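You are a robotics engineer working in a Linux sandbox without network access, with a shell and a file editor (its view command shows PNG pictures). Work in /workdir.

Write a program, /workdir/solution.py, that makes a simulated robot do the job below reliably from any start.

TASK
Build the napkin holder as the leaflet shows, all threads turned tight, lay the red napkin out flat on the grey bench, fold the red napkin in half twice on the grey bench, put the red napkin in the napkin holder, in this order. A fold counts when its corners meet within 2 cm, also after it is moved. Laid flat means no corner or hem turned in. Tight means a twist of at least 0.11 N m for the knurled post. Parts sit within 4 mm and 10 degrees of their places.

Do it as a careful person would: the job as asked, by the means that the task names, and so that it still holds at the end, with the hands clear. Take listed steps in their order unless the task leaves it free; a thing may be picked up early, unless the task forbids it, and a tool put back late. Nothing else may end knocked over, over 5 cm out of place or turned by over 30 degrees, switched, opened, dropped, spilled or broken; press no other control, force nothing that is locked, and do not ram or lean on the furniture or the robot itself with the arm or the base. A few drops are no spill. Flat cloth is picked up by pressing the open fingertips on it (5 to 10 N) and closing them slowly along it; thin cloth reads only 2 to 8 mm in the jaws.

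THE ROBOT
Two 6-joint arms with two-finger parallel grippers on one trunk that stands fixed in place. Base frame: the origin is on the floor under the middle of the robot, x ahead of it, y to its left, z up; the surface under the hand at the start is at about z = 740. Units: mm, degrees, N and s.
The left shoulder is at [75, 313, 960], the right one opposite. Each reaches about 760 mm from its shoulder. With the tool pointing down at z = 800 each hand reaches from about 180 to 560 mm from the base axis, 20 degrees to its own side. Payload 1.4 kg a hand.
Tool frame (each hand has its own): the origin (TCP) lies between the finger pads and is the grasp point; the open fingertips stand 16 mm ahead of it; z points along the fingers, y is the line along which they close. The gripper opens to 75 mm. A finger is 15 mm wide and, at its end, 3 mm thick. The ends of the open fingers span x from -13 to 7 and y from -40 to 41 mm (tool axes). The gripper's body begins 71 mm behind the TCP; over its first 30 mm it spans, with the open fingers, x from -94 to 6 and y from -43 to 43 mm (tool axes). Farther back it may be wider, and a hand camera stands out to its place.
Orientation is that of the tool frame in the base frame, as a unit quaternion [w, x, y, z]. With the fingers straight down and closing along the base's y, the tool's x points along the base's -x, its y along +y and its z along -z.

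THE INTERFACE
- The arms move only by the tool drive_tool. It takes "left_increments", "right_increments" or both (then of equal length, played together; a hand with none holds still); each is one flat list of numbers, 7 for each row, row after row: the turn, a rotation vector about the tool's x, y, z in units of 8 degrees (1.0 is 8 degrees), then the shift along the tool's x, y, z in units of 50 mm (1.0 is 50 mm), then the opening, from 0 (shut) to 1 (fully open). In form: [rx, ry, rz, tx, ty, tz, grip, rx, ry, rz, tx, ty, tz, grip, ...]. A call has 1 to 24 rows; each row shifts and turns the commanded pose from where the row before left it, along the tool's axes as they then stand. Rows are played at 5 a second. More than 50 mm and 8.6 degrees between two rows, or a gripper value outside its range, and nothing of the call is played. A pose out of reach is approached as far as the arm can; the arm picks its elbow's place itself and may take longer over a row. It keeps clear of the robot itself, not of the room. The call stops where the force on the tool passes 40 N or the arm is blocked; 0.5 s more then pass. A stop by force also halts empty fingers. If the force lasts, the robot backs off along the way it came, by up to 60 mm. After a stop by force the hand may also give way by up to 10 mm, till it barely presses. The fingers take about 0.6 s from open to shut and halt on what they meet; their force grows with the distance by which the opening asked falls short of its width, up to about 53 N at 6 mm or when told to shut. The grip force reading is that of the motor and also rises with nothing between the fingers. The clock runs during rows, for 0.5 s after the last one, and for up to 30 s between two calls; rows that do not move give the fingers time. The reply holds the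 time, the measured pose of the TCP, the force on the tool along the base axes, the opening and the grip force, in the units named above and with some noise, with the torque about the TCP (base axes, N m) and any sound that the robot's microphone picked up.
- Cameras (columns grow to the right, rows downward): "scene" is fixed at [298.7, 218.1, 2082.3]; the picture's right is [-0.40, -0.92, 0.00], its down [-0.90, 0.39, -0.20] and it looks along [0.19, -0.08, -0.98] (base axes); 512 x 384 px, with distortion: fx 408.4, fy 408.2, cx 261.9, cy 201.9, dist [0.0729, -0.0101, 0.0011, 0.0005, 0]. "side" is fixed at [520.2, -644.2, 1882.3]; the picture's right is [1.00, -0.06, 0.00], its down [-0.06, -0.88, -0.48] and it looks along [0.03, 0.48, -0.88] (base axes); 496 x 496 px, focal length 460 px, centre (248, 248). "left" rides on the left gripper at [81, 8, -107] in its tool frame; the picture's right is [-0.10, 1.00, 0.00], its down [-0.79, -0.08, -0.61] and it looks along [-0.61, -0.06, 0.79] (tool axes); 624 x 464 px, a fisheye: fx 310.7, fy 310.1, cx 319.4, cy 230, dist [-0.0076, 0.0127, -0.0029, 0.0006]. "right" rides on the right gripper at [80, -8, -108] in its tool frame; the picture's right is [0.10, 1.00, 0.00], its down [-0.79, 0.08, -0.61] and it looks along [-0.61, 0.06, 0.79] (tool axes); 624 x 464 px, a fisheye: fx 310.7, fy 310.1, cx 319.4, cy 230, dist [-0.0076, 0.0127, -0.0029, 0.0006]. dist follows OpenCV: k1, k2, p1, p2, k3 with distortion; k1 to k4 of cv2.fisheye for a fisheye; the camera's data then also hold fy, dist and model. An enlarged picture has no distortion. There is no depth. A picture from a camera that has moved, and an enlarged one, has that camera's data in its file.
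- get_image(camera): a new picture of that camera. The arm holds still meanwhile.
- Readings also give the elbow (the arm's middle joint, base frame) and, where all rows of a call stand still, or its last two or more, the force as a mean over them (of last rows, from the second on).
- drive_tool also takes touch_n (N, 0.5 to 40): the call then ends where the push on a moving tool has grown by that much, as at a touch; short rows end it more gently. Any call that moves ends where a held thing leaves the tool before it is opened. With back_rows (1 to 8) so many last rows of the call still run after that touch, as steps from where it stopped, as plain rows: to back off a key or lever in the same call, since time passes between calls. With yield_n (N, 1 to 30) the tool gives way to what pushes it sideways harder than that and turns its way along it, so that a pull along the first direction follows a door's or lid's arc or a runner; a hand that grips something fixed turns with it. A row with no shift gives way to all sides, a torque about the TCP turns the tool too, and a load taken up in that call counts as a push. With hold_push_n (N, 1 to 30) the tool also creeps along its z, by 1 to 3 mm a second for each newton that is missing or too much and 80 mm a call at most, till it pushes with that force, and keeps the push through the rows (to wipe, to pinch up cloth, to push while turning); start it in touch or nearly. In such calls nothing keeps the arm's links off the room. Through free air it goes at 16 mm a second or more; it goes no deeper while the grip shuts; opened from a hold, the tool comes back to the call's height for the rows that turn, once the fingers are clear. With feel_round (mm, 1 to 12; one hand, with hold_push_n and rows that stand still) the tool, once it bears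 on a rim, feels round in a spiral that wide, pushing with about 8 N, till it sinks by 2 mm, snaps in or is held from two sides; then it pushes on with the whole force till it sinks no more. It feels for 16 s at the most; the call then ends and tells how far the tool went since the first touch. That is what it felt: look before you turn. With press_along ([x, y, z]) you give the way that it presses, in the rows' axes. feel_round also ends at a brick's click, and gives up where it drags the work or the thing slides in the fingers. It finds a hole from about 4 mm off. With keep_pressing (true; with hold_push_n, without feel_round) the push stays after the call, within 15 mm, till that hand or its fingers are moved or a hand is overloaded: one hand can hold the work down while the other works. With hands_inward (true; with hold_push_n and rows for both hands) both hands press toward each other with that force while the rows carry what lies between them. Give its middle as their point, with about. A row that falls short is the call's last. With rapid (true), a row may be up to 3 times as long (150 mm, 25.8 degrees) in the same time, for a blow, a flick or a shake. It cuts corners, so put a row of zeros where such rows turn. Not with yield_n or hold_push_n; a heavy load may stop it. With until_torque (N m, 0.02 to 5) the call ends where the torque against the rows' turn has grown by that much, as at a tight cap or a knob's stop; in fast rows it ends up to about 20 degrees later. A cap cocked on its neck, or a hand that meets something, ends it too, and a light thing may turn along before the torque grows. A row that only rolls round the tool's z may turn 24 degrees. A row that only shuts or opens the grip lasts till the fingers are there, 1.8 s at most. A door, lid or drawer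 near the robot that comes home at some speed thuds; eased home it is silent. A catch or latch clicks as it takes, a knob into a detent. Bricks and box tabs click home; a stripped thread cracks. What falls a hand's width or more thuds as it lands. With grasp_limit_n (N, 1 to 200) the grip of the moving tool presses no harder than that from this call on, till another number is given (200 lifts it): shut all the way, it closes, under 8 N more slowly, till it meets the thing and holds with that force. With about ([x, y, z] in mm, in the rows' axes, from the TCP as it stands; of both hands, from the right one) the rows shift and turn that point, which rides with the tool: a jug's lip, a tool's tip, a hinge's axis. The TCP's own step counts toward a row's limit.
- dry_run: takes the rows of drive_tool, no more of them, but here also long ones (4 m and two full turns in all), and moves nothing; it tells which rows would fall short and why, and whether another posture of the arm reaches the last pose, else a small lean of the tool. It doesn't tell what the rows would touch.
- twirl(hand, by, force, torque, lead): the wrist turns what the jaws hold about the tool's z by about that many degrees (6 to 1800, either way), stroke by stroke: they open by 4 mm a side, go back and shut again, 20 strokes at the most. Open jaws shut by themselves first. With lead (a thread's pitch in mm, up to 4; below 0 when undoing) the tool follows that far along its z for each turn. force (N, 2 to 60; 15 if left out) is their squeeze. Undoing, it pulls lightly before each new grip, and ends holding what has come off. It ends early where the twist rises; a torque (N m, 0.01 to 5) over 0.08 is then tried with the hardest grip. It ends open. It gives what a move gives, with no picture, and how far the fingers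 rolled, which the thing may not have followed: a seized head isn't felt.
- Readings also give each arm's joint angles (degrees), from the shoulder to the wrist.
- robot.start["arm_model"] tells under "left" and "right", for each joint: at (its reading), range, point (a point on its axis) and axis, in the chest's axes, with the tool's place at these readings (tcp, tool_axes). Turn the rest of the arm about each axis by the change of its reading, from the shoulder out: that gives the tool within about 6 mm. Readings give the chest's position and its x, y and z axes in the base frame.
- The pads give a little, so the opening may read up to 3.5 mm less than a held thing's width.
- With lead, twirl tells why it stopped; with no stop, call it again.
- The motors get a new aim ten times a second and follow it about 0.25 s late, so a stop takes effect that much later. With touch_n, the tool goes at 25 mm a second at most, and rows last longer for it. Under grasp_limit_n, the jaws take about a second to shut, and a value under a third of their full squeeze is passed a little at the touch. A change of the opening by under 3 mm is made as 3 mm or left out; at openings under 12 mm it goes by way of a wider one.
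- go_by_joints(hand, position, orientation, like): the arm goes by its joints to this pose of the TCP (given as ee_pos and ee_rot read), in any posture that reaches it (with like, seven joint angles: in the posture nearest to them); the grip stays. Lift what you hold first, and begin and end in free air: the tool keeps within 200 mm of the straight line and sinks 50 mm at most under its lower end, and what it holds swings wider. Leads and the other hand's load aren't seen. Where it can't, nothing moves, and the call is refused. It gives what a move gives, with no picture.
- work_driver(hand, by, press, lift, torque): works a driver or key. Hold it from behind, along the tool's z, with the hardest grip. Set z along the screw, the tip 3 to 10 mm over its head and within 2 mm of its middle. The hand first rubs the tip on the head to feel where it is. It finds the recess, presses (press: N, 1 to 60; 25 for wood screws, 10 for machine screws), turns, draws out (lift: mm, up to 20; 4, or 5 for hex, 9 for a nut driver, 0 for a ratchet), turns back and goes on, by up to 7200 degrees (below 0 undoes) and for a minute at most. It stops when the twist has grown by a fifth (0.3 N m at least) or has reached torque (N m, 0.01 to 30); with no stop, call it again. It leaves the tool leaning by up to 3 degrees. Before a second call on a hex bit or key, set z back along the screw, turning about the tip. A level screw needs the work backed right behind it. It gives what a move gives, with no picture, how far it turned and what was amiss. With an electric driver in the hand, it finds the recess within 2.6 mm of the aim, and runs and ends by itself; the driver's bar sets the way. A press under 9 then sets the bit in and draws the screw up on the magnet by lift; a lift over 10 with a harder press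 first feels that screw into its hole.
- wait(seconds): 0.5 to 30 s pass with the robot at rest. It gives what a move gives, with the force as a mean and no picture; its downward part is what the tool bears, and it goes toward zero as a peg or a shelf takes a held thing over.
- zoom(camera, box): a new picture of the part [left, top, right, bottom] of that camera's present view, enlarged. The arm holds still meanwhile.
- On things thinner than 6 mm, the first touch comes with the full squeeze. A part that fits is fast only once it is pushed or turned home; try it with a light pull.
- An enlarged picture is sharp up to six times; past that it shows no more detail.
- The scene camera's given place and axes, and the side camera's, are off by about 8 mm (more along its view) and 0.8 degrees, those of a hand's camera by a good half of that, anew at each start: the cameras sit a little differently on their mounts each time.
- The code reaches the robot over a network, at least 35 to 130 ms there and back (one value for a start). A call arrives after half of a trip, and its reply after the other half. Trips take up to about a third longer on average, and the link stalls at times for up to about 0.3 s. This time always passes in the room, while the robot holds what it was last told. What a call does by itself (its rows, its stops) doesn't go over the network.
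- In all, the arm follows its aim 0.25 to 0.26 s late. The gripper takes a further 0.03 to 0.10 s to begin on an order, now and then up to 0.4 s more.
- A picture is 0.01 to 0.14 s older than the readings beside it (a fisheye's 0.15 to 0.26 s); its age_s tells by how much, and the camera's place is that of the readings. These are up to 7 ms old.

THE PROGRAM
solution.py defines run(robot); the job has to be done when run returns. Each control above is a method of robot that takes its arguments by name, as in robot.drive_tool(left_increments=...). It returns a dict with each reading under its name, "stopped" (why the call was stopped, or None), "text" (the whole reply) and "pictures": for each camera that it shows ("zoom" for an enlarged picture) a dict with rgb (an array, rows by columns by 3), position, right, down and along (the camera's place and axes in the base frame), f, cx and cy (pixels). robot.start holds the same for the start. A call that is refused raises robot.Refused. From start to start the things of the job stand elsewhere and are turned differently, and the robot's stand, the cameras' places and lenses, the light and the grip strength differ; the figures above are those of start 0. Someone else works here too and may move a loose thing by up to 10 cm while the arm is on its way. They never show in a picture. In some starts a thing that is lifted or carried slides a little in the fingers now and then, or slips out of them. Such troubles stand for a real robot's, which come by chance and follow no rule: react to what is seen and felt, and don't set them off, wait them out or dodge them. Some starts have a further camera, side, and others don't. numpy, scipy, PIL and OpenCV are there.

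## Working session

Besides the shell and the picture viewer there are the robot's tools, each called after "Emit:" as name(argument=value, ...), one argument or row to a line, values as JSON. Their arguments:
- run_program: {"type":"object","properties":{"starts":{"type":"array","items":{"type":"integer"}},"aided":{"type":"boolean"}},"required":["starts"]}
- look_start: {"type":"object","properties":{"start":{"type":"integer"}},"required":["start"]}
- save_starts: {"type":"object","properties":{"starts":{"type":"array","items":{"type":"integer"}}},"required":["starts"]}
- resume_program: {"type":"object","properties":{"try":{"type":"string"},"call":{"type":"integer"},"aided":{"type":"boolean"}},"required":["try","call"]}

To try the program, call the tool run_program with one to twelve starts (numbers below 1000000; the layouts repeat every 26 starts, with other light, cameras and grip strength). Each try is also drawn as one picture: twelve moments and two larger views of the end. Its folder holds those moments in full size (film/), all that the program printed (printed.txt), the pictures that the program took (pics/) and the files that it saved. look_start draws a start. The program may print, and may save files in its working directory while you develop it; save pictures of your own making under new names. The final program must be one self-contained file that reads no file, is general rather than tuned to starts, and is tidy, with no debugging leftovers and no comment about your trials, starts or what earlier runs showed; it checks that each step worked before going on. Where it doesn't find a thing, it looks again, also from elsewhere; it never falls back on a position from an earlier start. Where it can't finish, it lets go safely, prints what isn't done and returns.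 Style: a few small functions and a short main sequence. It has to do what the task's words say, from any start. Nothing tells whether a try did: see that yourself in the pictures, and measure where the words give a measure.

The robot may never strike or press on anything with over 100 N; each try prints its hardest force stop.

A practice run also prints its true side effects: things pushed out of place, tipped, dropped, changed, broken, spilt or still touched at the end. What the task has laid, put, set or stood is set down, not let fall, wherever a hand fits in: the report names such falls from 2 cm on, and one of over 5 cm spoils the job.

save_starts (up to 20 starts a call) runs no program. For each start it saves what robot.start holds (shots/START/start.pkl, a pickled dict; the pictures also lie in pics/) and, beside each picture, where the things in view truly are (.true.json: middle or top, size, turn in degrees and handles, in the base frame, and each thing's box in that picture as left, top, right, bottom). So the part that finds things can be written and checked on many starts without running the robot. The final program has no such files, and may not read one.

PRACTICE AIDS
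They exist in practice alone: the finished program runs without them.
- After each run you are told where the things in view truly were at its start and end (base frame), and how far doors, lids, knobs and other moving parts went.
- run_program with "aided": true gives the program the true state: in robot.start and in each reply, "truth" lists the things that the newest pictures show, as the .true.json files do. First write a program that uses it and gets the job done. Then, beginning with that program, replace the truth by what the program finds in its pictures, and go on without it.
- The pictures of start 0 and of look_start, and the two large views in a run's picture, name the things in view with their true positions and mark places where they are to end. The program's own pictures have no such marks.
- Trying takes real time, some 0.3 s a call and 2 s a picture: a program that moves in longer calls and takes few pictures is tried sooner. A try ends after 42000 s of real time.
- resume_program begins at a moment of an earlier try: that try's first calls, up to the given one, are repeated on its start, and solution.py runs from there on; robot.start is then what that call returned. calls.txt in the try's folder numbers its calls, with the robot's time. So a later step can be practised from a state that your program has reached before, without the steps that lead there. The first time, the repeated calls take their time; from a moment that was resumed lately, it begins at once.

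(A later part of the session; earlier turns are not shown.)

```bash
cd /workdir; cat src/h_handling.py
```

```text
# ---------------------------------------------------------------- carrying the napkin
# Pinches hold the ends of a ridge. A ridge's pose has y along the ridge and x toward the cloth that trails.

PINCH_OPENING = 42.0
HEM_INSET, SIDE_INSET = 7.0 + PINCH_OPENING / 2, 11.0  # from the hems to the middle of a pinch, along and across its closing way
PLEAT, JAM = 1.1, 4.5  # closer jaws hold no pleat, and wider ones have jammed on a pleat with a flat top
LEANS = np.arange(0, 101, 2.5)

# Where a ridge goes as the hanging cloth is pulled out: back and up from its last place, and the fingers' lean toward the cloth.
# It waits at the hang, goes through the swing at a stop per row, and slowly through the touchdown. Then the jaws open by `parting`.
# `rise` gives the shares of the way to the hang that are gone at half height, at full height, and later.
Pull = collections.namedtuple("Pull", "hang swing touchdown parting rise", defaults=[(0.2, 0.4, 0.7)])
HEM_PULL = Pull([(359, 355, 40), (359, 335, 40)], [(231, 297, 36), (124, 202, 25), (39, 91, 12)], [(-10, 44, 7), (-20, 29, 5), (-10, 10, 3), (0, 2, 0)], 55)
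ROUGH_PULL = Pull([(290, 372, 0), (290, 352, 0)], [(175, 325, 0), (80, 240, -5), (22, 130, -12), (5, 50, -15)], [(0, 13, -15)], 55)
FOLD_PULL = Pull([(245, 208, 22), (245, 188, 22)], [(165, 168, 22), (100, 100, 24), (58, 46, 27)], [(28, 17, 30), (0, 10, 30)], 18)
RELAY_PULL = Pull([(174, 228, 18), (176, 196, 18), (203, 190, 18)], [(130, 165, 18), (70, 100, 17), (34, 46, 16)], [(12, 17, 15), (0, 8, 14)], 18, (0.05, 0.15, 0.6))
# Over the holder's far side. The cloth's end whips back if it slides off that while the hands are low, and lands slack if they are high.
STOW_PULL = Pull([(234, 240, 18), (234, 186, 18)], [], [(207, 175, 20), (163, 168, 22), (110, 122, 28), *np.linspace((82, 95, 32), (38, 73, 32), 11),
                                                        (15, 27, 22), (0, 8, 14)], 18, RELAY_PULL.rise)


def within_reach(hand, tools, most=14.0, slack=5.0):
    """The tool poses, leaning outward about the fingertips as far as the reach needs, by `most` from one to the next."""
    tips = tools[:, :3, 3] + tools[:, :3, :3] @ FINGERTIPS
    axes = unit(np.cross((tips - shoulder(hand.side)) * [1, 1, 0], Z))

    def leant(leans):
        turns = Rotation.from_rotvec((axes * leans[..., None]).reshape(-1, 3), degrees=True).as_matrix()
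        out = np.tile(tools, (len(leans), 1, 1, 1))
        out[..., :3, :3] = turns.reshape(len(leans), -1, 3, 3) @ tools[:, :3, :3]
        out[..., :3, 3] = tips - out[..., :3, :3] @ FINGERTIPS
        return out

    room = hand.slack(leant(LEANS[:, None]))
    need = LEANS[np.argmax(room >= np.minimum(slack, room.max(0)), 0)]
    order = np.arange(len(need))
    return leant((need - most * np.abs(order[:, None] - order)).max(1)[None])[0], need


def sweep(rig, stops, step=30.0, **options):
    """Move hands together through poses, given as equally long lists."""
    paths = {hand: [] for hand in stops}
    last = {hand: hand.aim for hand in stops}
    for goals in zip(*stops.values()):
        count = max(len(hand.line(goal, step, last[hand])) for hand, goal in zip(stops, goals))
        for hand, goal in zip(stops, goals):
            paths[hand] += [(blend(last[hand], goal, (i + 1) / count), hand.opening) for i in range(count)]
            last[hand] = goal
    return rig.drive(paths, **options)


def bench_room(room, points, overhang=0.0):
    """How far points of the bench top are from its edges and from the things on it."""
    edges = (BENCH_SIZE / 2 + overhang - np.abs(carry(inv(room.bench), points)[..., :2])).min(-1)
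    things = room.clutter + [Block(room.holder, (HOLDER_HALF, HOLDER_HALF, 99)), Block(room.board, (*BOARD_HALF, 99))]
    return np.min([edges] + [block.distance(points) for block in things], 0)


def part_gap(room, tools, widths):
    """How near a hand that goes through poses comes to the parts that stand in the holder."""
    balls = place_balls(tools, np.concatenate([hand_balls(width) for width in widths]))
    balls = np.linspace(balls[:-1], balls[1:], 4)
    balls = balls[within(balls[..., :3], room.holder, HOLDER_HALF + 50) & (balls @ [0, 0, 1, -1] < BENCH_Z + 95)]
    return min(((block.distance(balls[:, :3]) - balls[:, 3]).min(initial=99) for part in room.parts for block in part.blocks()), default=99)


def free_place(room, size, yaw, wanted, overhang=0.0):
    """A place for a rectangle of cloth, clear of other things and near a wanted point."""
    spots = carry(turn(Z, yaw), box(*(np.linspace(-s / 2, s / 2, 11) for s in size), (0,)))
    middles = box(np.arange(300, 620, 10), np.arange(-200, 240, 10), (CLOTH_Z,))
    margins = bench_room(room, middles[:, None] + spots, overhang).min(1)
    scores = np.minimum(margins, 18 + margins / 10) - norm((middles[:, :2] - wanted) * [0.15, 0.05])
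    return flat_pose(*middles[scores.argmax(), :2], yaw, CLOTH_Z)


# `skew` is that of the cloth there, to the ridge. An exact pinch is aimed by the hand's camera, and an even one has to draw in both sides alike.
# `tilt` lowers the finger that stands ahead on the closing way. At a brim the fingers lean outward with their straight sides to the cloth,
# so as to take nothing but the lower layer's hem.
Pinch = collections.namedtuple("Pinch", "place closing cost skew exact even opening press tilt drift brim leans",
                               defaults=(0.0, 0.0, True, False, PINCH_OPENING, 12.0, 1.5, 0.0, False, (0, 10, 20, 27, 38)))


class Carry:
    """A way for the hands to take the napkin by a ridge and bring that through `stops`. `pinches` gives the choices for each of its ends."""

    roll = 0.0  # the fingers' lean toward the cloth as they take it
    berth = 7.0  # the least distance to keep from the holder's parts

    def __init__(self, room, pinches, inward, widest=0.0):
        self.room, self.grips, self.cost = room, {}, np.inf
        places = np.array([choices[0].place for choices in pinches])
        if len(places) == 2:
            inward = square_to(places[1] - places[0]) * np.sign(square_to(places[1] - places[0]) @ inward)
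        self.start = flat_pose(*places.mean(0), heading(inward), level(room, places.mean(0)))
        self.span = self.width = norm(places[-1] - places[0])
        self.widest = max(widest, self.span) * (len(places) - 1)
        self.pinches = {np.sign(square_to(inward) @ (choices[0].place - places.mean(0))): choices for choices in pinches}
        self.shifts = dict.fromkeys(room.rig.hands, 0.0)

    def tools(self, hand, sign, pinch, grip, span):
        righting = swivel(Z, -pinch.skew * np.clip(np.arange(len(self.stops) - 1) / 2, 0, 1))
        tools, leans = within_reach(hand, moved(self.stops[1:] @ shift(y=sign * span / 2) @ righting @ grip, self.shifts[hand]))
        return np.r_[[self.start @ shift(y=sign * self.span / 2) @ turn(Y, -self.roll) @ grip], tools], leans

    def ways(self, hand, sign, most=9):
        """The cheapest ways in which a hand can carry one end: (cost, tool poses, pinch, grip)."""
        found, outward = [], sign * self.start[:3, 1]
        options = [(pinch.cost + (lean / 13) ** 2, pinch, flat_pose(*pinch.place, heading(pinch.closing), level(self.room, pinch.place) + abs(lean) / 10)
                    @ turn(X, lean) @ turn(Z, yaw) @ DOWN @ pose(-FINGERTIPS))
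                   for pinch in self.pinches[sign] for lean in {*pinch.leans, *np.negative(pinch.leans)} for yaw in (90, -90)]
        options = [(cost + max(0, 280 - self.span) * max(0, 0.45 + outward @ tool[:3, 2]) / 4 * abs(sign), pinch, tool)
                   for cost, pinch, tool in options if not pinch.brim or (outward @ tool[:3, [0, 2]]).max() < 0]
        for cost, pinch, tool in sorted(options, key=lambda option: option[0]):
            if len(found) < most and hand.slack(tool) > 2.5:
                grip = inv(self.start @ shift(y=sign * self.span / 2)) @ tool
                paths, leans = zip(*[self.tools(hand, sign, pinch, grip, span) for span in {self.span, self.widest}])
                tools, leans = np.concatenate(paths), np.concatenate(leans)
                margin = hand.slack(tools).min()
                if margin > 1:
                    margin = min(margin, self.room.clearance(hand, moved(tools, (8 + self.roll / 3) * Z), pinch.opening, other=False)[0],
                                 self.room.clearance(hand, moved(tools[1:], 8 * Z), self.parting, other=False).min(),
                                 trunk_gap(hand, hand.pushing(tools[0], -pinch.press * Z, FINGERTIPS), hand_balls(pinch.opening)) + 11)
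                if margin > 1:
                    gaps = [part_gap(self.room, np.array([moved(tools[0], 30 * Z), tools[0]]), (0, pinch.opening))]
                    margin = min(margin, 1 + (min(gaps + [part_gap(self.room, path, (0, self.parting)) for path in paths]) - self.berth) / 3)
                if margin > 1:
                    found.append((cost + leans.max() / 6 + leans[-1] / 4 + 2 * max(0, 5 - margin), tools, pinch, grip))
        return found

    def plan(self, hand=None):
        """Choose the grips, for both hands or for the given one; the cost stays infinite where there are none."""
        hands = [hand] if hand else self.room.rig.hands
        signs = [0] if hand else [hand.side * np.sign(self.stops[:, 1, 1].sum()) for hand in hands]
        for ways in sorted(itertools.product(*map(self.ways, hands, signs)), key=lambda ways: sum(way[0] for way in ways)):
            cost = sum(way[0] for way in ways)
            if cost < self.cost and len(ways) == 2:
                gap = min(arms_apart(dict(zip(hands, tools))) for tools in zip(ways[0][1], ways[1][1]))
                cost += np.inf if gap < 6 else max(0, 20 - gap) / 3
            if cost < self.cost:
                self.cost, self.grips = cost, {hand: (sign, *way[2:]) for hand, sign, way in zip(hands, signs, ways)}
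        return self

    def turned(self, way):
        """Where a direction of the napkin points after the move."""
        return turn(Z, heading(self.stops[-1, :3, 1]) - heading(self.start[:3, 1]))[:2, :2] @ way

    def paths(self, first, last=None):
        return {hand: self.tools(hand, *grip, self.width)[0][first:last] for hand, grip in self.grips.items()}

    def approach(self, cloth, openings):
        """Bring the hands over their places, and see that the napkin still lies there."""
        require(self.grips, "the hands cannot reach the napkin")
        for hand, path in self.paths(0, 1).items():
            travel(self.room, hand, moved(backed(path[0], 25), 25 * Z), openings[hand])
        require(lies_still(self.room, cloth), "the napkin has been moved")


class Drape(Carry):
    """Pinch the napkin, lift it till it hangs, and pull it out on the bench. As the jaws open, the trailing finger stands still."""

    def __init__(self, room, pinches, inward, end, pull, widest=0.0):
        super().__init__(room, pinches, inward, widest)
        self.end, self.pull, self.parting = end, pull, pull.parting
        back, height, lean = pull.hang[0]
        lift = [blend(self.start, end @ shift(back), share) @ shift(z=z) @ turn(Y, -share * lean)
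                for share, z in zip((0, 0, *pull.rise, 1), (0, 50, 0.55 * height, *[height + 25] * 3))]
        lay = [end @ shift(x, 0, z) @ turn(Y, -lean) for x, z, lean in pull.hang + pull.swing + pull.touchdown]
        self.stops = np.array(lift + lay + [lay[-1] @ shift(-pull.parting / 2, 0, z) for z in (0, 70)])

    def held(self):
        return all(hand.width > PLEAT for hand in self.grips)

    def take(self, cloth):
        """Returns by how much the hands' own cameras corrected their places, or nothing if a hand has no hold."""
        return take_pleats(self.room.rig, cloth, {hand: (path[0], self.grips[hand][1]) for hand, path in self.paths(0, 1).items()})

    def through(self, first, last, step):
        """Go through stops; where the robot halts on the way, go on from the next one."""
        hand = next(iter(self.grips))
        for _ in range(3):
            if not sweep(self.room.rig, self.paths(first, last), step):
                break
            path = self.paths(first, last)[hand]
            first += min(len(path) - 1, norm(path[:, :3, 3] - at(hand.pose)).argmin() + 1)

    def play(self, cloth):
        rig, (swing, landing) = self.room.rig, 6 + np.cumsum((len(self.pull.hang), len(self.pull.swing)))
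        self.approach(cloth, {hand: grip[1].opening for hand, grip in self.grips.items()})
        shifts = self.take(cloth)
        require(shifts, "a pinch did not take")
        self.shifts = shifts
        self.through(1, 6, 40)
        if self.widest > self.span and self.held():
            self.stretch()
        self.through(6, 7, 30)
        rig.update(rig.robot.wait(seconds=1.0))
        watch_hang(self)
        self.through(7, swing, 15)
        if self.pull.swing:
            for hand in self.grips:
                hand.catch_up()
            rig.drive({hand: [(tool, 0) for tool in path] for hand, path in self.paths(swing, landing).items()}, rapid=True)
        self.through(landing, -2, 14)
        print("   down", [hand.width for hand in self.grips])
        self.leave()

    def stretch(self):
        """Move the hands apart till the soft arms begin to lag, as the cloth between them comes taut."""
        left, right = self.room.rig.hands
        lags = [norm(at(left.aim) - at(right.aim)) - norm(at(left.pose) - at(right.pose))]
        while self.width < self.widest and self.held() and lags[-1] < min(lags) + 7:
            self.width = min(self.width + 12, self.widest)
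            sweep(self.room.rig, self.paths(5, 6))
            lags.append(norm(at(left.aim) - at(right.aim)) - norm(at(left.pose) - at(right.pose)))
        self.width -= max(0, lags[-1] - min(lags) - 5)

    def leave(self):
        rig, paths, shares = self.room.rig, self.paths(-3), np.linspace(0, 1, 2 + self.parting // 15)[1:]
        opening = {hand: [(blend(*path[:2], share), share * self.parting) for share in shares] for hand, path in paths.items()}
        rising = {hand: [(blend(*path[1:], share), self.parting) for share in (0, 0.35, 1)] for hand, path in paths.items()}
        if rig.drive({hand: opening[hand] + rising[hand] for hand in paths}):
            rig.drive({hand: rising[hand][:1] * 3 + rising[hand] for hand in paths})
        rig.drive({hand: [(path[-1], max(self.parting, PINCH_OPENING))] * 2 for hand, path in paths.items()})


class Tweak(Drape):
    """Pinch the upper layer of the folded napkin beside the crease, and draw it back a little over the lower one."""

    parting = 30

    def __init__(self, room, pinches):
        Carry.__init__(self, room, [[pinch] for pinch in pinches], pinches[0].closing)
        self.stops = np.array([self.start @ shift(x, 0, z) for x, z in ((0, 0), (4, 6), (-11, 4), (-11, 50))])

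    def play(self, cloth):
        self.approach(cloth, {hand: grip[1].opening for hand, grip in self.grips.items()})
        self.shifts = self.take(cloth)
        require(self.shifts, "a pinch did not take")
        self.through(1, 2, 10)
        self.room.rig.settle({hand: path[0] for hand, path in self.paths(1, 2).items()}, 2.0, 1)
        watch_pinch(self.room.rig, 'pulled')
        self.leave()


class Scoop(Drape):
    """Take a folded napkin by its last fold: the lower finger skims the bench and gets under the fold as the jaws shut."""

    berth = 1.0
    bite = ((-8, 30), (-2, 26), (4, 20), (8, 14), (10, 0), (10, 0), (10, 0))  # the lower fingertip's way from the fold, and the opening

    def __init__(self, room, pinches, end, pull, roll):
        super().__init__(room, [[pinch] for pinch in pinches], -pinches[0].closing, end, pull)
        self.roll = roll

    def take(self, cloth):
        rig, paths, shifts = self.room.rig, self.paths(0, 1), dict.fromkeys(self.grips, np.zeros(3))

        def tool(hand, ahead, opening, rise):
            return moved(paths[hand][0], self.start[:3, :3] @ (ahead * X + turn(Y, -self.roll)[:3, 0] * max(opening, 3) / 2 + rise * Z) + shifts[hand])

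        hovers = lambda: {hand: tool(hand, *self.bite[0], 10) for hand in paths}
        sweep(rig, {hand: [hover] for hand, hover in hovers().items()}, 20)
        rig.settle(hovers(), 2.0, 1)
        shifts = {hand: seen_shift(hand, cloth, self.grips[hand][1], shifts[hand]) for hand in paths}
        rig.settle(hovers(), 1.3, 3)
        lags = {hand: at(hand.aim) - at(hover) for hand, hover in hovers().items()}
        rig.drive({hand: [(hand.pushing(moved(tool(hand, *self.bite[0], rise), lags[hand]), -force * Z, FINGERTIPS), hand.opening)
                          for rise, force in ((6, 0), (3, 0), (1, 1), (0, 3), (0, 4))] for hand in paths})
        watch_pinch(rig, 'before')
        floors = {hand: np.clip((carry(hand.pose, FINGERTIPS) - carry(tool(hand, *self.bite[0], 0), FINGERTIPS))[2], -4, 9) for hand in paths}
        print("   floors", [(carry(hand.pose, FINGERTIPS) - carry(tool(hand, *self.bite[0], 0), FINGERTIPS), hand.force.round()) for hand in paths])
        push = 2 * self.start[:3, 0] - 4 * Z
        rows = {hand: [(hand.pushing(moved(tool(hand, *step, floors[hand]), lags[hand]), push, FINGERTIPS), step[1]) for step in self.bite] for hand in paths}
        stop = rig.drive(rows)
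        if stop:
            rig.drive({hand: rows[hand][-4:] for hand in paths})
        wait_for_squeeze(rig, paths)
        print("   scooped", stop and stop[:60], [hand.width for hand in paths], [(carry(hand.pose, FINGERTIPS) - carry(tool(hand, *self.bite[-1], floors[hand]), FINGERTIPS), hand.force.round()) for hand in paths])
        watch_pinch(rig, 'shut')
        self.shifts, bites = shifts, {hand: [moved(hand.pose, 4 * Z)] for hand in paths}
        if self.held():
            self.through(1, 2, 25)
        if not self.held():
            sweep(rig, bites, 15)
        return shifts if self.held() else {}


class Slide(Carry):
    """Press a fingertip of each hand on the napkin at two spots, and move these on the bench: both by a motion, or apart till they are `widest`."""

    parting = 0

    def __init__(self, room, spots, motion=np.eye(4), widest=0.0):
        along = unit(spots[1] - spots[0])
        pinches = [[Pinch(spot, turn(Z, by)[:2, :2] @ along, opening=0, press=6) for by in range(0, 180, 30)] for spot in spots]
        super().__init__(room, pinches, square_to(along), widest)
        shares = np.linspace(0, 1, 2 + int(apart(self.start, motion @ self.start)[1] / 5))
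        self.stops = np.array([blend(self.start, motion @ self.start, share) for share in shares])

    def play(self, cloth):
        rig, paths = self.room.rig, self.paths(0)
        self.approach(cloth, dict.fromkeys(paths, 0))
        for width in np.arange(self.widest, self.span, -8)[::-1]:
            self.width = width
            paths = {hand: [*paths[hand], *path] for hand, path in self.paths(-1).items()}
        sweep(rig, {hand: [moved(path[0], 6 * Z)] for hand, path in paths.items()}, 20)
        rig.settle({hand: moved(path[0], 6 * Z) for hand, path in paths.items()}, 2.0, 1)

        def pressed(hand, index, by, share=1.0):
            return hand.pushing(moved(paths[hand][index], by), -share * self.grips[hand][1].press * Z, FINGERTIPS), 0

        steps = [(0, 3 * Z, 0), (0, 0, 0), (0, 0, 0.3), (0, 0, 0.7), *((i, 0) for i in range(len(paths[rig.left])))]
        if not rig.drive({hand: [pressed(hand, *step) for step in steps] for hand in paths}):
            lags = {hand: np.clip(carry(path[-1], FINGERTIPS) - carry(hand.pose, FINGERTIPS), -18, 18) * [1, 1, 0] for hand, path in paths.items()}
            print("   lags", [lag.round() for lag in lags.values()])
            rig.drive({hand: [pressed(hand, -1, share * lag) for share in (0.5, 1)] for hand, lag in lags.items()})
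        sweep(rig, {hand: [moved(hand.pose, rise * Z) for rise in (0, 10, 50)] for hand in paths}, 20)


class Iron(Carry):
    """Flatten a corner that has curled up: one finger pins the cloth while the other opens over the curl. A small arch then bends it the other way."""

    # For a small curl: the jaws' way out toward the corner, their rise, press and opening, and the tilt that lifts the outer finger.
    strokes = ([(0, 0, force, 0, 8) for force in (0, 4, 8)] + [(width / 2, width / 14, 8, width, 8) for width in (12, 18, 23, 27, 27)]
               + [(13.5, 1, 8, 27, 4)] + [(13.5, 0, 12, width, 0) for width in (27, 27, 22, 17, 13, 13, 13, 17, 22, 27, 31, 31)])

    def __init__(self, room, cloth, tip):
        inward = unit(tip.ways.sum(0))
        self.scale = np.clip(0.4 + norm(cloth.outline - tip.place).min() / 19, 1, 2)
        self.parting = 32 * self.scale
        super().__init__(room, [[Pinch(tip.place + 34 * self.scale * inward, inward, opening=self.parting)]], inward)
        self.stops = np.array([self.start, self.start @ shift(-14 * self.scale)])

    def play(self, cloth):
        self.approach(cloth, dict.fromkeys(self.grips, 0))
        (hand, (tool, _)), = self.paths(0).items()
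        hand.go(moved(tool, 24 * Z), 20)
        hand.settle(moved(tool, 24 * Z + seen_shift(hand, cloth, self.grips[hand][1], 0 * Z)), 1.5, 4)
        rest, outward = moved(hand.aim, -24 * Z), -self.start[:3, 0]
        self.room.rig.drive({hand: [(hand.pushing(moved(tilted(rest, -outward[:2], tilt), self.scale * (way * outward + rise * Z)), -force * Z, FINGERTIPS),
                                     self.scale * width) for way, rise, force, width, tilt in [(0, 10, 0, 0, 4), *self.strokes]]})
        sweep(self.room.rig, {hand: [moved(hand.pose, rise * Z) for rise in (0, 10, 50)]}, 20)


def tilted(tool, way, by):
    """The tool with the finger that stands ahead on a way lowered."""
    return tool @ pose(FINGERTIPS) @ turn(X, by * np.sign(tool[:2, 1] @ way)) @ pose(-FINGERTIPS)


def take_pleats(rig, cloth, targets):
    """Pinch, and pinch anew where the jaws are empty, jammed, or off the middle that they are to hold; returns the corrections of all hands, or of none."""
    shifts, tilts = dict.fromkeys(targets, np.zeros(3)), {hand: pinch.tilt for hand, (_, pinch) in targets.items()}
    deeper = dict(shifts)
    for other_tilt in (3.0, 0.0, 1.5, 1.5):
        pinches = {hand: pinch for hand, (_, pinch) in targets.items()}
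        tools = {hand: moved(tilted(tool, pinch.closing, tilts[hand]), 8 * Z + deeper[hand]) for hand, (tool, pinch) in targets.items()}
        sweep(rig, {hand: [moved(tool, shifts[hand])] for hand, tool in tools.items()}, 20)
        rig.settle({hand: moved(tool, shifts[hand]) for hand, tool in tools.items()}, 2.0, 1)
        shifts.update({hand: seen_shift(hand, cloth, pinch, shifts[hand]) for hand, pinch in pinches.items() if pinch.exact})
        for hand, tool in tools.items():
            shifts[hand] = next((share * shifts[hand] for share in (1, 0.7, 0.4) if hand.slack(moved(tool, share * shifts[hand])) > 0), 0 * Z)
        rig.settle({hand: moved(tool, shifts[hand]) for hand, tool in tools.items()}, 1.3, 3)
        watch_pinch(rig, 'before')
        press_and_close(rig, pinches)
        watch_pinch(rig, 'shut')
        for hand, pinch in pinches.items():
            miss = off_middle(hand, cloth, pinch) if pinch.even and hand.width > PLEAT else 0.0
            print("   pinched", hand.name, "tilt", round(tilts[hand], 1), "width", hand.width, *["miss", round(miss, 1)] * pinch.even)
            tilts[hand] = tilts[hand] - np.clip(miss / 7, -1.3, 1.3) if pinch.even else other_tilt
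            if hand.width > PLEAT and (not pinch.even or abs(miss) < 7.5 and hand.width < JAM):
                del targets[hand]
            elif pinch.even and hand.width <= PLEAT:
                deeper[hand] = deeper[hand] + 3 * np.r_[unit(cloth.centre - pinch.place), 0]
        if not targets:
            return {hand: shifts[hand] + deeper[hand] for hand in shifts}
        if all(pinch.even for pinch in pinches.values()):
            press_and_open(rig, {hand: pinches[hand] for hand in targets})
        else:
            let_go(rig, {hand: pinches[hand].opening for hand in targets}, 6)
    return {}


def press_through(rig, rests, pinches, steps):
    """Press the fingertips on the cloth by shares of the full press and at openings, with a jiggle that keeps the joints from sticking."""
    return rig.drive({hand: [(hand.pushing(drifted(rests[hand], pinch, width), -share * pinch.press * Z, FINGERTIPS) @ shift(0.6 * (i % 2)), width)
                             for i, (share, width) in enumerate(steps(hand))] for hand, pinch in pinches.items()})


def drifted(tool, pinch, width):
    return moved(tool, np.r_[pinch.closing, 0] * pinch.drift * (pinch.opening - width) / 2)


def press_and_close(rig, pinches):
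    rests = {hand: moved(hand.aim, -9 * Z) for hand in pinches}
    press_through(rig, rests, pinches, lambda hand: [(share, hand.opening) for share in (0, 0.3, 0.6, 1, 1)])
    if press_through(rig, rests, pinches, lambda hand: [(1, width) for width in (*np.arange(hand.opening, 11, -5)[1:], 0, 0)]):
        press_through(rig, rests, pinches, lambda hand: [(1, hand.width)] * 2 + [(1, 0)] * 3)
    sweep(rig, {hand: [drifted(rest, pinches[hand], 0)] for hand, rest in rests.items()}, 15)
    wait_for_squeeze(rig, pinches)


def press_and_open(rig, pinches):
    """Undo pinches, so that the cloth lies flat again."""
    rests = {hand: hand.aim for hand in pinches}
    press_through(rig, rests, pinches, lambda hand: [(0.5, width) for width in (0, 0, *np.linspace(12, pinches[hand].opening, 7), pinches[hand].opening)])
    sweep(rig, {hand: [rest, moved(rest, 8 * Z)] for hand, rest in rests.items()}, 15)


def wait_for_squeeze(rig, hands):
    for _ in range(8):
        if any(hand.squeeze < 25 and hand.width > PLEAT for hand in hands):
            rig.update(rig.robot.wait(seconds=0.7))


def let_go(rig, openings, height):
    rig.drive({hand: [(backed(hand.aim, by), width) for by, width in ((6, hand.opening), (6, opening), (6, opening), (height, opening))]
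               for hand, opening in openings.items()})
```

```bash
cd /workdir; cat src/b_robot.py; grep -n "def relocate" -A22 src/d_survey.py src/e_parts.py | head -80
```

```text
# ---------------------------------------------------------------- moving the arms

JAW_SPAN = 75.0
JOINT_STIFFNESS = np.array([1.2, 1.2, 1.2, 0.3, 0.2, 0.2])  # N m per degree
FLEX = 0.35  # mm per N by which the arm bends beyond its motors


def increments(commands, openings):
    """The rows that lead from each commanded pose to the next."""
    steps = [untwist(inv(a) @ b) for a, b in zip(commands, commands[1:])]
    return [float(v) for step, opening in zip(steps, openings) for v in (*step[3:] / 8, *step[:3] / 50, np.clip(opening / JAW_SPAN, 0, 1))]


class Hand:
    """One arm. Poses are true ones: the motors' readings corrected by `offsets` and `base`."""

    def __init__(self, rig, name, side):
        self.rig, self.name, self.side = rig, name, side
        self.offsets, self.base = np.zeros(6), np.zeros(3)
        self.update(rig.robot.start)
        self.command = self.read.copy()
        self.opening = self.width
        self.mount = inv(self.read) @ View(rig.robot.start["pictures"][name]).pose
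        self.part = self.grip = self.grasp = None

    def update(self, reply):
        w, x, y, z = reply[self.name + "_ee_rot"]
        self.read = pose(reply[self.name + "_ee_pos"], Rotation.from_quat([x, y, z, w]).as_matrix())
        self.width, self.squeeze = reply[self.name + "_grip_width"], reply[self.name + "_grasp_force"]
        self.force = np.array(reply.get(self.name + "_mean force", reply[self.name + "_wrist_force"]))

    def true(self, read):
        q = inverse(self.side, read)
        return moved(forward(self.side, q + self.offsets) @ inv(forward(self.side, q)) @ read, self.base)

    def motors(self, tool):
        """What the motors read at one or many true poses."""
        q = self.joints(tool)
        return forward(self.side, q) @ inv(forward(self.side, q + self.offsets)) @ moved(tool, -self.base)

    def joints(self, tools):
        """Motor angles for one or many true poses."""
        tools = np.array(tools)
        tools[..., :3, 3] -= self.base
        return inverse(self.side, tools) - self.offsets

    def slack(self, tools):
        return joint_slack(self.joints(tools))

    @property
    def pose(self):
        return self.true(self.read)

    @property
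    def aim(self):
        return self.true(self.command)

    def line(self, goal, step=45.0, start=None):
        """Poses along the straight way to the goal."""
        start = self.aim if start is None else start
        length, angle = apart(start, goal)
        count = int(max(1, np.ceil(length / step), np.ceil(angle / 7.5)))
        return [blend(start, goal, (i + 1) / count) for i in range(count)]

    def arc(self, goal, start=None):
        """Poses along the way on which all joints turn evenly."""
        start = self.aim if start is None else start
        q0, q1 = self.joints(start), self.joints(goal)
        count = max(2, int(np.abs(q1 - q0).max() / 7))
        while True:
            path = [moved(forward(self.side, q + self.offsets), self.base) for q in np.linspace(q0, q1, count + 1)]
            steps = np.array([apart(a, b) for a, b in zip(path, path[1:])]).max(0) / [45, 7.5]
            if steps.max() <= 1:
                return path[1:]
            count = max(count + 1, int(count * steps.max()))

    def commands(self, tools):
        """The commanded pose as it stands, and as it has to be for each of some true poses."""
        require(self.slack(tools).min() > -8, f"the {self.name} hand cannot reach {at(tools[-1]).round()}")
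        return [self.command, *self.motors(np.array(tools))]

    def command_after(self, commands, reply):
        """Where a call leaves the commanded pose: after a stop, at the measured one; after a row that fell short, as far on as the rows got."""
        short = re.search(r"(\w+) hand out of reach.*?\(row (\d+):.*?short by ([\d.]+) mm and ([\d.]+) deg", reply["text"])
        if reply["stopped"] or not short and "hand out of reach" in reply["text"]:
            return self.read.copy()
        if not short:
            return commands[-1]
        before, goal = commands[int(short[2]) - 1:][:2]
        lack, step = np.array([(float(short[3]), float(short[4])), apart(before, goal)]) * (1, 3)
        return blend(goal, before, min(1.0, lack @ step / (step @ step + 1e-6)) * (short[1] == self.name))

    def catch_up(self, leeway=(28, 6)):
        """In free air, take the measured pose for the commanded one, if they are farther apart than soft joints explain."""
        if np.any(np.array(apart(self.command, self.read)) > leeway):
            self.command = self.read.copy()

    def follow(self, poses, opening=None, **options):
        opening = self.opening if opening is None else opening
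        return self.rig.drive({self: [(p, opening) for p in poses]}, **options)

    def go(self, goal, step=45.0, opening=None, **options):
        return self.follow(self.line(goal, step), opening, **options)

    def nudge(self, by, step=45.0, **options):
        return self.go(moved(self.aim, by), step, **options)

    def jaws(self, opening, **options):
        """Set the opening and give the fingers time."""
        self.follow([self.aim] * 2, opening, **options)
        return self.width

    def settle(self, goal, within=1.0, tries=5):
        return self.rig.settle({self: goal}, within, tries)

    def corrected(self, goal, gain=0.8, most=18.0):
        """The aim that should bring the soft joints from where they rest to the goal."""
        q = self.joints(self.aim) + gain * (self.joints(goal) - self.joints(self.pose))
        aim = moved(forward(self.side, q + self.offsets), self.base) if joint_slack(q) > 0 else goal
        return aim if apart(aim, goal)[0] < most else goal

    def pushing(self, tool, force, point=(0, 0, 0)):
        """The aim that makes the soft joints bear on something at this pose with a force at a point of the tool."""
        q = self.joints(tool) + self.offsets
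        ways = [carry(forward(self.side, q + 0.01 * e) - forward(self.side, q), point) for e in np.eye(6)]
        torques = np.array(ways) @ force / np.radians(0.01) / 1000
        return moved(forward(self.side, q + torques / JOINT_STIFFNESS), self.base)

    def picture(self):
        return self.mounted(self.rig.picture(self.name))

    def mounted(self, view):
        view.hand, view.tool, view.width = self, self.pose, self.width
        view.pose = view.tool @ self.mount
        return view


class Rig:
    """The robot with both hands and its cameras."""

    def __init__(self, robot):
        self.robot = robot
        self.left, self.right = Hand(self, "left", 1), Hand(self, "right", -1)
        self.hands = (self.left, self.right)
        self.scene_pose = View(robot.start["pictures"]["scene"]).pose
        self.heard = ""

    def other(self, hand):
        return self.left if hand is self.right else self.right

    def update(self, reply):
        for hand in self.hands:
            hand.update(reply)
            if hand.part is not None:
                hand.part.pose = hand.pose @ hand.grasp
        self.reply = reply
        self.heard += reply.get("heard") or ""
        return reply

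    def drive(self, paths, **options):
        """Play (pose, opening) pairs for one or both hands; returns why they were cut short, if they were."""
        count = max(len(path) for path in paths.values())
        paths = {hand: [(hand.aim, None)] + path + path[-1:] * (count - len(path)) for hand, path in paths.items()}
        longest = np.array([47.0, 8.1]) * (3 if options.get("rapid") else 1)
        cuts = np.max([[np.ceil(apart(a, b) / longest + 1e-6).max() for (a, _), (b, _) in zip(path, path[1:])] for path in paths.values()], 0)
        paths = {hand: [(blend(a, b, (i + 1) / n), opening) for (a, _), (b, opening), n in zip(path, path[1:], cuts) for i in range(int(n))]
                 for hand, path in paths.items()}
        for first in range(0, int(cuts.sum()), 24):
            commands = {hand: hand.commands([tool for tool, _ in path[first:first + 24]]) for hand, path in paths.items()}
            openings = {hand: [opening for _, opening in path[first:first + 24]] for hand, path in paths.items()}
            reply = self.update(self.robot.drive_tool(**{hand.name + "_increments": increments(commands[hand], openings[hand]) for hand in paths}, **options))
            for hand in paths:
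                hand.command, hand.opening = hand.command_after(commands[hand], reply), openings[hand][-1]
            if reply["stopped"] or "hand out of reach" in reply["text"]:
                return reply["stopped"] or "out of reach"
        return None

    def settle(self, goals, within=1.0, tries=5):
        """Correct the aims till the hands rest at their goals."""
        for _ in range(tries):
            off = {hand: goal for hand, goal in goals.items()
                   if np.any(np.array(apart(hand.pose, goal)) > [within, 0.5 * within])}
            if not off:
                break
            self.drive({hand: [(p, hand.opening) for p in hand.line(hand.corrected(goal))] for hand, goal in off.items()})

    def picture(self, camera):
        return View(self.robot.get_image(camera=camera)["pictures"][camera])

    def overview(self):
        view = self.picture("scene")
        view.pose = self.scene_pose
        return view

    def zoom(self, view, points, least=80):
        """An enlarged picture of the part of a view that holds the points."""
        pixels = np.clip(view.project(points), 0, view.size)
        half = np.maximum(np.ptp(pixels, axis=0) / 2 + 6, least / 2 * view.size / view.size.max())
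        half = np.minimum(half, view.size / 2)
        middle = np.clip((pixels.min(0) + pixels.max(0)) / 2, half, view.size - half)
        corners = [int(round(v)) for v in np.r_[middle - half, middle + half]]
        camera = view.hand.name if view.hand else "scene"
        near = View(self.robot.zoom(camera=camera, box=corners)["pictures"]["zoom"])
        near.pose, near.hand, near.tool, near.width = view.pose, view.hand, view.tool, view.width
        return near
src/e_parts.py:319:def relocate_boards(room):
src/e_parts.py-320-    holder, board = find_boards(room)
src/e_parts.py-321-    if np.any(np.array(apart(holder, room.holder)) > (8, 2)):
src/e_parts.py-322-        place_holder(room, holder)
src/e_parts.py-323-    if np.any(np.array(apart(board, room.board)) > (8, 2.5)):
src/e_parts.py-324-        place_board(room, board)
src/e_parts.py-325-
src/e_parts.py-326-
src/e_parts.py:327:def relocate(room):
src/e_parts.py-328-    """Look anew at the whole bench, where things may have been moved."""
src/e_parts.py-329-    relocate_boards(room)
src/e_parts.py-330-    park(room, *room.rig.hands)
src/e_parts.py-331-    find_clutter(room)
```

```bash
cd /workdir; ./st.sh 168; cat dev/d60.py; cat dev/d76.py
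```

```text
02:45
210: drag BUILT18 1:24 r 2:72 H 3:99 FLAT24 4:99 F 5:(1,7) b0,-1,0 w 6:(9,11) b10,10,6 T 7:(9,11) b10,10,4 F 8:<14> e11 drag 9:<14> e11 STOW 10:<7> e10 DONE36 STOW15 [a pinch did not take] 11:<7> e9 STOW20 [a pinch did not take] 12:<7> e10 STOW20 [a pinch did not take] 13:<7> e11 END | 38min
211: drag BUILT17 1:24 r 2:73 H 3:89 s 4:92 s 5:96 i* 6:98 FLAT24 7:98 F 8:(5,12) b-2,1,1 w 9:(11,14) b1,6,7 T [no free way for the left han] 10:(11,14) b1,5,7 F 11:<16> e20 drag 12:<16> e20 drag [the holder cannot be brought] 13:<16> e20 drag [the holder cannot be brought] 14:<16> e20 STOW20 15:<13> e16 DONE36 STOW20 16:<13> e18 STOW20 17:<11> e22 STOW20 18:<17> e26 END | 45min
60: drag [the right hand cannot reach ] [no free way for the left han] [no free way for the left han] [no free way for the left han] [no free way for the left han] [no free way for the left han] [no free way for the left han] [no free way for the left han] [no free way for the left han] [no free way for the left han] [no free way for the left han] [no free way for the left han] END | 15min
62: BUILT19 1:28 r 2:35 r 3:39 r 4:29 r 5:28 r 6:35 r 7:73 r 8:79 H 9:97 s 10:97 s 11:99 FLAT45 12:99 F 13:(5,10) b-2,-1,1 w 14:(21,24) b15,13,13 T 15:(20,24) b15,13,14 F 16:<36> e31 R 17:<35> e50 [the corners of the second fo] 18:<35> u [a pinch did not take] 19:<40> r 20:(20,27) r 21:33 r 22:61 i* 23:61 i* 24:61 r 25:73 H STOPPED END | 76min
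64: drag [a rail has shifted in the ri] BUILT20 1:35 r 2:34 r 3:34 r 4:76 H 5:88 s 6:90 s 7:96 s 8:96 s 9:99 FLAT34 10:99 F 11:(1,10) b0,0,1 w 12:(8,10) b1,4,8 T 13:(8,11) b0,2,7 F 14:31 e124 [the corners of the second fo] 15:31 u 16:39 r 17:35 r 18:48 r 19:72 i* 20:72 H 21:98 i* 22:98 FLAT69 23:98 F 24:(2,3) b0,1,0 w 25:(9,15) b10,9,10 T 26:(9,14) b6,2,9 F STOPPED END | 76min
67: drag BUILT18 1:27 r 2:74 H 3:100 FLAT23 4:100 F 5:(3,6) b0,1,-0 w 6:(9,11) b9,12,9 T 7:(9,11) b10,12,8 F 8:<14> e24 R 9:<21> e36 [the corners of the second fo] 10:<21> u 11:45 H 12:64 r 13:73 H 14:92 s 15:95 FLAT48 16:95 F 17:(7,7) b1,1,-1 w 18:(11,12) b8,10,7 T 19:(10,12) b8,9,7 F 20:<17> e12 drag 21:<17> e12 drag 22:<17> e12 drag [the holder cannot be brought] 23:<17> e12 STOW 24:(8,11) e18 STOW20 25:(4,6) e17 DONE60 STOW20 [a pinch did not take] 26:(4,5) e26 STOW20 [a pinch did not take] 27:(5,6) e24 STOW20 [a pinch did not take] 28:(4,6) e24 END | 62min
69: drag [a rail does not come up as i] [the right hand does not see ] [a rail is not where it was] [a rail is nowhere to be seen] [a rail is nowhere to be seen] [a rail is nowhere to be seen] [a rail is nowhere to be seen] [a rail is nowhere to be seen] [a rail is nowhere to be seen] [a rail is nowhere to be seen] [a rail is nowhere to be seen] [a rail is nowhere to be seen] [a rail is nowhere to be seen] [a rail is nowhere to be seen] END | 31min
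72: drag drag [a rail does not snap in] [a rail has shifted in the ri] [a rail has shifted in the ri] BUILT25 1:30 r 2:33 r 3:38 H 4:92 s 5:92 s 6:96 s 7:96 s 8:96 H 9:96 FLAT36 10:96 F 11:(5,15) b1,1,-1 w 12:(8,13) b8,5,1 T 13:(9,13) b8,6,3 F 14:<47> e17 drag [the holder is not where it w] 15:<47> e16 drag 16:<47> e17 drag [the holder cannot be brought] 17:<47> e17 STOW20 18:<30> e45 STOW [a pinch did not take] 19:<29> e44 STOW20 20:(26,32) e100 [the corners of the second fo] 21:(26,32) r* 22:(22,34) drag [the holder is not where it w] 23:(22,34) drag 24:(22,34) r 25:38 r 26:53 r 27:62 r 28:68 H 29:97 i* 30:97 FLAT71 31:97 F 32:(2,13) b-1,-1,0 w 33:(3,18) b4,5,5 T 34:(5,18) b5,6,6 F STOPPED END | 79min
73: drag BUILT17 1:30 r 2:34 r 3:77 H 4:96 FLAT24 5:96 F 6:(8,15) b-2,1,-1 w 7:(16,19) b7,7,6 T 8:(15,19) b9,7,6 F 9:<12> e13 drag 10:<12> e13 drag 11:<12> e13 drag [the holder cannot be brought] 12:<12> e13 STOW 13:(2,4) e22 STOW15 14:(1,4) e16 DONE36 STOW15 15:(1,4) e12 STOW15 16:(4,4) e19 STOW11 17:(2,3) e18 END | 43min
74: drag [the right hand cannot reach ] [the right hand cannot reach ] BUILT19 1:30 drag 2:30 r 3:56 r 4:44 r 5:50 r 6:61 i* 7:61 i* 8:61 r 9:63 H 10:95 s 11:95 s 12:90 s 13:92 s 14:93 H 15:89 s 16:90 s 17:89 s 18:90 r 19:74 H 20:99 FLAT44 21:99 F 22:(4,4) b-1,-1,0 w 23:(7,10) b6,6,2 T 24:(7,9) b7,3,5 [the corners of the first fol] 25:(7,9) H 26:(13,13) r 27:29 r 28:43 r 29:63 H 30:97 FLAT63 31:97 F 32:(2,5) b-0,0,-0 w 33:(9,9) b3,8,6 T 34:(9,9) b5,8,6 F 35:<12> e13 drag 36:<12> e13 drag 37:<12> e13 STOW 38:(3,4) e12 DONE73 STOW15 39:<19> e12 STOPPED END | 76min
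75: drag [the right hand does not see ] [the right hand does not see ] BUILT19 1:26 r 2:52 r 3:53 r 4:64 r 5:68 i* 6:67 i* 7:67 H 8:92 s 9:88 s 10:97 s 11:97 s 12:96 r 13:72 i* 14:71 H 15:93 s 16:97 FLAT45 17:97 F 18:(3,10) b-1,-0,-2 w 19:(9,17) b12,13,12 T 20:(8,17) b10,12,10 F 21:<10> e15 drag 22:<10> e15 STOW 23:<9> e13 DONE56 STOW15 24:<9> e16 STOW20 25:<9> e15 STOW11 26:<10> e14 END | 62min
76: drag [the holder cannot be brought] drag [the holder cannot be brought] drag [the holder cannot be brought] drag [the holder cannot be brought] drag [the holder cannot be brought] drag [the holder cannot be brought] drag [the holder cannot be brought] drag [the holder cannot be brought] drag [the holder cannot be brought] drag [the holder cannot be brought] drag [the holder cannot be brought] END | 5min
from fake import *
room=setup('168_start60',400); h=room.rig.left; goal=park_pose(room,h)
print(h.aim.round(2),h.joints(h.aim).round(),h.slack(h.aim),h.slack(h.pose),room.clearance(h,[h.aim,goal]),room.clearance(h,[h.aim,goal],other=False))
for name,by in (('up',50*Z),('aside',110*Y+40*Z),('back',-80*h.aim[:3,2])):
    p=h.line(moved(h.aim,by),15); print(name,h.slack(p).round(),room.clearance(h,p).round(),room.clearance(h,p,other=False).round())
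p=h.arc(goal); print(np.array([at(q) for q in p]).round()[:8],room.clearance(h,p).round())
from fake import *
room=setup('168_start76',66); room.mishaps=0
print(at(room.holder),heading(room.holder[:3,0]),'bench',at(room.bench),[(b.centre.round(),round(b.reach)) for b in room.clutter][:8],len(room.heap))
print('workable',[workable(room,room.holder,s) for s in (-10,-4,4,12,22)], lane(room,room.holder), LANE)
for s in box((-SOCKET_X, SOCKET_X), (-SOCKET_Y, SOCKET_Y), (HOLDER_TOP + 4,)): print(carry(room.holder,s).round(),len(socket_grips(room,s)))
for dy in (60,30,0,-30,-60,-90):
    print('%4d'%dy,*['%d%d%d%d '%(stands_free(room,h),workable(room,h,4),workable(room,h,12),workable(room,h,22)) for dx in range(0,-150,-15) for h in [moved(room.holder,np.array([dx,dy,0]))]])
```

```bash
cd /workdir; cp -r src src_bak_0250; ./py - <<'E'
from sub import sub
sub('c_plan.py','''    """A free way through the air to the goal, as poses."""''','''    """A free way through the air to the goal, as poses; None if there is none."""''')
sub('c_plan.py','''    ways += [(inward, 0, 0), (0, inward, 0), (inward, 0, 1), (0, inward, 1)]''','''    ways += [(inward, 0, 0), (0, inward, 0), (inward, 0, 1), (0, inward, 1), (2 * aside, 0, 0), (0, 2 * aside, 0)]''')
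sub('c_plan.py','''    if best_gap < 4 - margin:
        raise Mishap(f"no free way for the {hand.name} hand to {at(goal).round()}")
    return best
''','''    return best if best_gap >= 4 - margin else None
''')
sub('c_plan.py','''    """Move a hand through the air; where it is held up, it gives way and tries a wider one."""
    hand.catch_up()
    for margin in (12, 30, 50):
        path = route(room, hand, goal, margin)
''','''    """Move a hand through the air. Where it is hemmed in by the other one or held up, it gives way and tries again."""
    hand.catch_up()
    for margin in (12, 30, 50):
        path = route(room, hand, goal, margin)
        if not path and gap_to_partner(hand, hand.aim) < 60:
            give_way(room, hand)
            path = route(room, hand, goal, margin)
        require(path, f"no free way for the {hand.name} hand to {at(goal).round()}")
''')
sub('b_robot.py','''    def nudge(self, by, step=45.0, **options):
        return self.go(moved(self.aim, by), step, **options)

''','')
E
grep -n "nudge" -r src dev/devtail.py tests/hooks.py tests/full0.py; python3 build.py tests/hooks.py tests/full0.py; cd dev; cat > d60.py <<'E'
from fake import *
room=setup('168_start60',400); h=room.rig.left; goal=park_pose(room,h)
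print(at(h.aim).round(),gap_to_partner(h,h.aim),room.clearance(h,[h.aim,goal]))
p=route(room,h,goal,12); print(p and np.array([at(q) for q in p]).round())
give_way(room,h); print(at(h.aim).round(),gap_to_partner(h,h.aim))
p=route(room,h,goal,12); print(p and np.array([at(q) for q in p]).round())
E
../py d60.py; grep -n "no free way" -B12 ../runs/168_start211/log.txt | cut -c1-200 | tail -22
```

```text
[327. -60. 915.] 7.5673058660620995 [ 5.58 74.26]
None
[286. -43. 913.] 28.777649458496484
None
276-   turn 112 [440.   0. 742.] 29.91064825383027 10.432119811818225 0
277-   turn 112 [440.  30. 742.] 26.187535962708512 9.043885601577912 0
278-STORY T
279-ST from  14 378 x -50  185  181  -43 y 202  -89  -98  197 z -1  -1   2  10 26 [382.  46. 742.] [440.  30. 742.]
280-   lags [array([ 6., -7., -0.]), array([ 2.,  9., -0.])]
281-[checkpoint fold the napkin again: call 755]
282:STORY [no free way for the left han]
283:Trying again: no free way for the left hand to [200. 470. 980.].
--
394-   floors [(array([0.3, 0.3, 3.4]), array([ 0., -2.,  7.])), (array([ 0.2, -0.6,  2.3]), array([-1.,  0.,  7.]))]
395-   scooped None [2.7, 2.3] [(array([12.6, -0.4,  4.7]), array([-1.,  1.,  5.])), (array([ 5.6, -2.9,  0.9]), array([-0.,  0.,  4.]))]
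396-ST hang  14  33 x  26    3   -1   29 y -72  -75  -70  -59 z-171 -179 -177 -167 stretch 0.0
397-   down [2.3, 1.9]
398-ST laid   6  17 x 177  176  170  176 y -79  -90  -91  -77 z  1  -1  -1   7
399-[checkpoint n18: call 1006]
400-n18 open 0.26 share 0.25 size [196. 197.]: sim 1497 real 2688 call 1006
401-STORY 18:<17>
402-   signs [ 17.  12. -33.  26.  10.  21.  12.]
403-STORY e26
404-Not done: clicking a rail in again (it was heard to come loose).
405-STORY END
406:drag BUILT17 1:24 r 2:73 H 3:89 s 4:92 s 5:96 i* 6:98 FLAT24 7:98 F 8:(5,12) b-2,1,1 w 9:(11,14) b1,6,7 T [no free way for the left han] 10:(11,14) b1,5,7 F 11:<16> e20 drag 12:<16> e20 drag [the 
```

```bash
cd /workdir; grep -n -i "pop" runs/168_start*/calls.txt | cut -c1-220 | head; grep -l "come loose" runs/16[78]_start*/log.txt; cd dev; cat > d60.py <<'E'
from fake import *
room=setup('168_start60',400); h=room.rig.left; goal=park_pose(room,h)
print(h.aim.round(2),h.joints(h.aim).round(),h.joints(goal).round(),at(room.rig.right.aim).round())
for name,by in (('aside',110*Y+40*Z),('aside2',220*Y+80*Z),('y',200*Y),('y',300*Y),('up',120*Z)):
    p=h.line(moved(h.aim,by),30); print(name,h.slack(p).round(),room.clearance(h,p).round())
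p=h.arc(goal); print(np.array([at(q) for q in p]).round()[:12].tolist(),room.clearance(h,p).round())
p=h.line(goal); print(h.slack(p).round(),room.clearance(h,p).round())
E
../py d60.py
```

```text
runs/167_start77/log.txt
runs/168_start211/log.txt
[[ -0.07   0.25   0.97 327.45]
 [  0.97   0.26  -0.   -60.33]
 [ -0.25   0.93  -0.26 915.02]
 [  0.     0.     0.     1.  ]] [ 75.  36. 104.  -6. 161. -33.] [-44.  -5. 110.  74.  92. -15.] [384. -30. 882.]
aside [18. 19. 20. 21.] [  2.  -2.  -4. -11.]
aside2 [18. 19. 20. 21. 23. 24. 26. 22.] [  2.  -2.  -4. -11. -23. -26. -27. -22.]
y [18. 19. 20. 21. 23. 25. 18.] [  1.  -5.  -8. -10.  -9.  -5.   6.]
y [18. 19. 20. 21. 22. 24. 20. 14.  9.  3. -2.] [ 2. -5. -8. -9. -9. -7.  6. 10. 24. 37. 12.]
up [17. 17. 17. 17. 17.] [ -6. -14. -28. -38. -55.]
[[359.0, -34.0, 917.0], [387.0, -4.0, 919.0], [411.0, 29.0, 920.0], [431.0, 64.0, 921.0], [446.0, 101.0, 923.0], [457.0, 138.0, 924.0], [463.0, 177.0, 925.0], [465.0, 214.0, 926.0], [462.0, 251.0, 928.0], [455.0, 287.0, 929.0], [444.0, 320.0, 931.0], [429.0, 351.0, 933.0]] [-18. -37. -49. -51. -69. -95. -99. -76. -44.  -9.  27.  62.  96. 128. 128. 119. 110. 101.  93.  86.  79.  74.]
[18. 19. 22. 26. 29. 34. 38. 35. 34. 32. 30. 28. 26. 24. 21. 18. 14.] [  6.   4.   3. -10. -33. -29. -14.   1.  22.   4. -10. -16. -13.   1.  21.  46.  74.]
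```

```bash
cd /workdir; ./py - <<'E'
from sub import sub
sub('c_plan.py','''    """Move hands out of the scene camera's way."""
    for hand in hands:
        if apart(hand.aim, park_pose(room, hand))[0] > 15:
            travel(room, hand, park_pose(room, hand))
''','''    """Move hands out of the scene camera's way; one that is hemmed in lets the other go first."""
    hands = [hand for hand in hands if apart(hand.aim, park_pose(room, hand))[0] > 15]
    hemmed = len(hands) == 2 and not route(room, hands[0], park_pose(room, hands[0]), 12)
    for hand in hands[::-1] if hemmed else hands:
        travel(room, hand, park_pose(room, hand))
''')
E
grep -n -i "pop\|snap" runs/168_start211/log.txt runs/167_start77/log.txt | cut -c1-200 | head -20; head -c 600 runs/168_start211/calls.txt; ls runs/168_start211 | grep -v "^n[0-9]\|jpg\|pkl" | head -20
```

```text
runs/168_start211/log.txt:112:   [383 heard] snap
runs/168_start211/log.txt:143:   [455 heard] snap
runs/168_start211/log.txt:144:   press 14 [ 1.4  3.3 -1.   0.8 -2.1 -0. ] [ 3.2 -1.5 10.3] snap
runs/168_start211/log.txt:311:   [830 heard] pop
runs/167_start77/log.txt:117:   [396 heard] snap
runs/167_start77/log.txt:147:   [465 heard] snap
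runs/167_start77/log.txt:148:   press 8 [ 2.9 -2.1 -0.   0.2 -3.5  0.5] [0.  0.5 7.1] snap
runs/167_start77/log.txt:354:   [905 heard] pop
1 1.9 s drive_tool
2 4.8 s drive_tool
3 4.8 s get_image
4 5.9 s zoom
5 6.0 s zoom
6 10.3 s drive_tool
7 10.4 s get_image
8 11.6 s drive_tool
9 11.7 s get_image
10 12.8 s drive_tool
11 12.9 s get_image
12 16.0 s drive_tool
13 16.1 s get_image
14 19.1 s drive_tool
15 19.2 s get_image
16 22.4 s drive_tool
17 22.4 s get_image
18 26.3 s drive_tool
19 26.4 s get_image
20 29.0 s drive_tool
21 29.1 s get_image
22 31.3 s drive_tool
23 31.4 s get_image
24 37.4 s drive_tool
25 39.8 s drive_tool
26 39.8 s get_image
27 46.0 s drive_tool
28 47.4 s drive_tool
29 47.5 s get_image
30 52.5 s drive_tool
31 56.8 calls.txt
film
film.png
log.txt
pics
printed.txt
solution.py
story.txt
```

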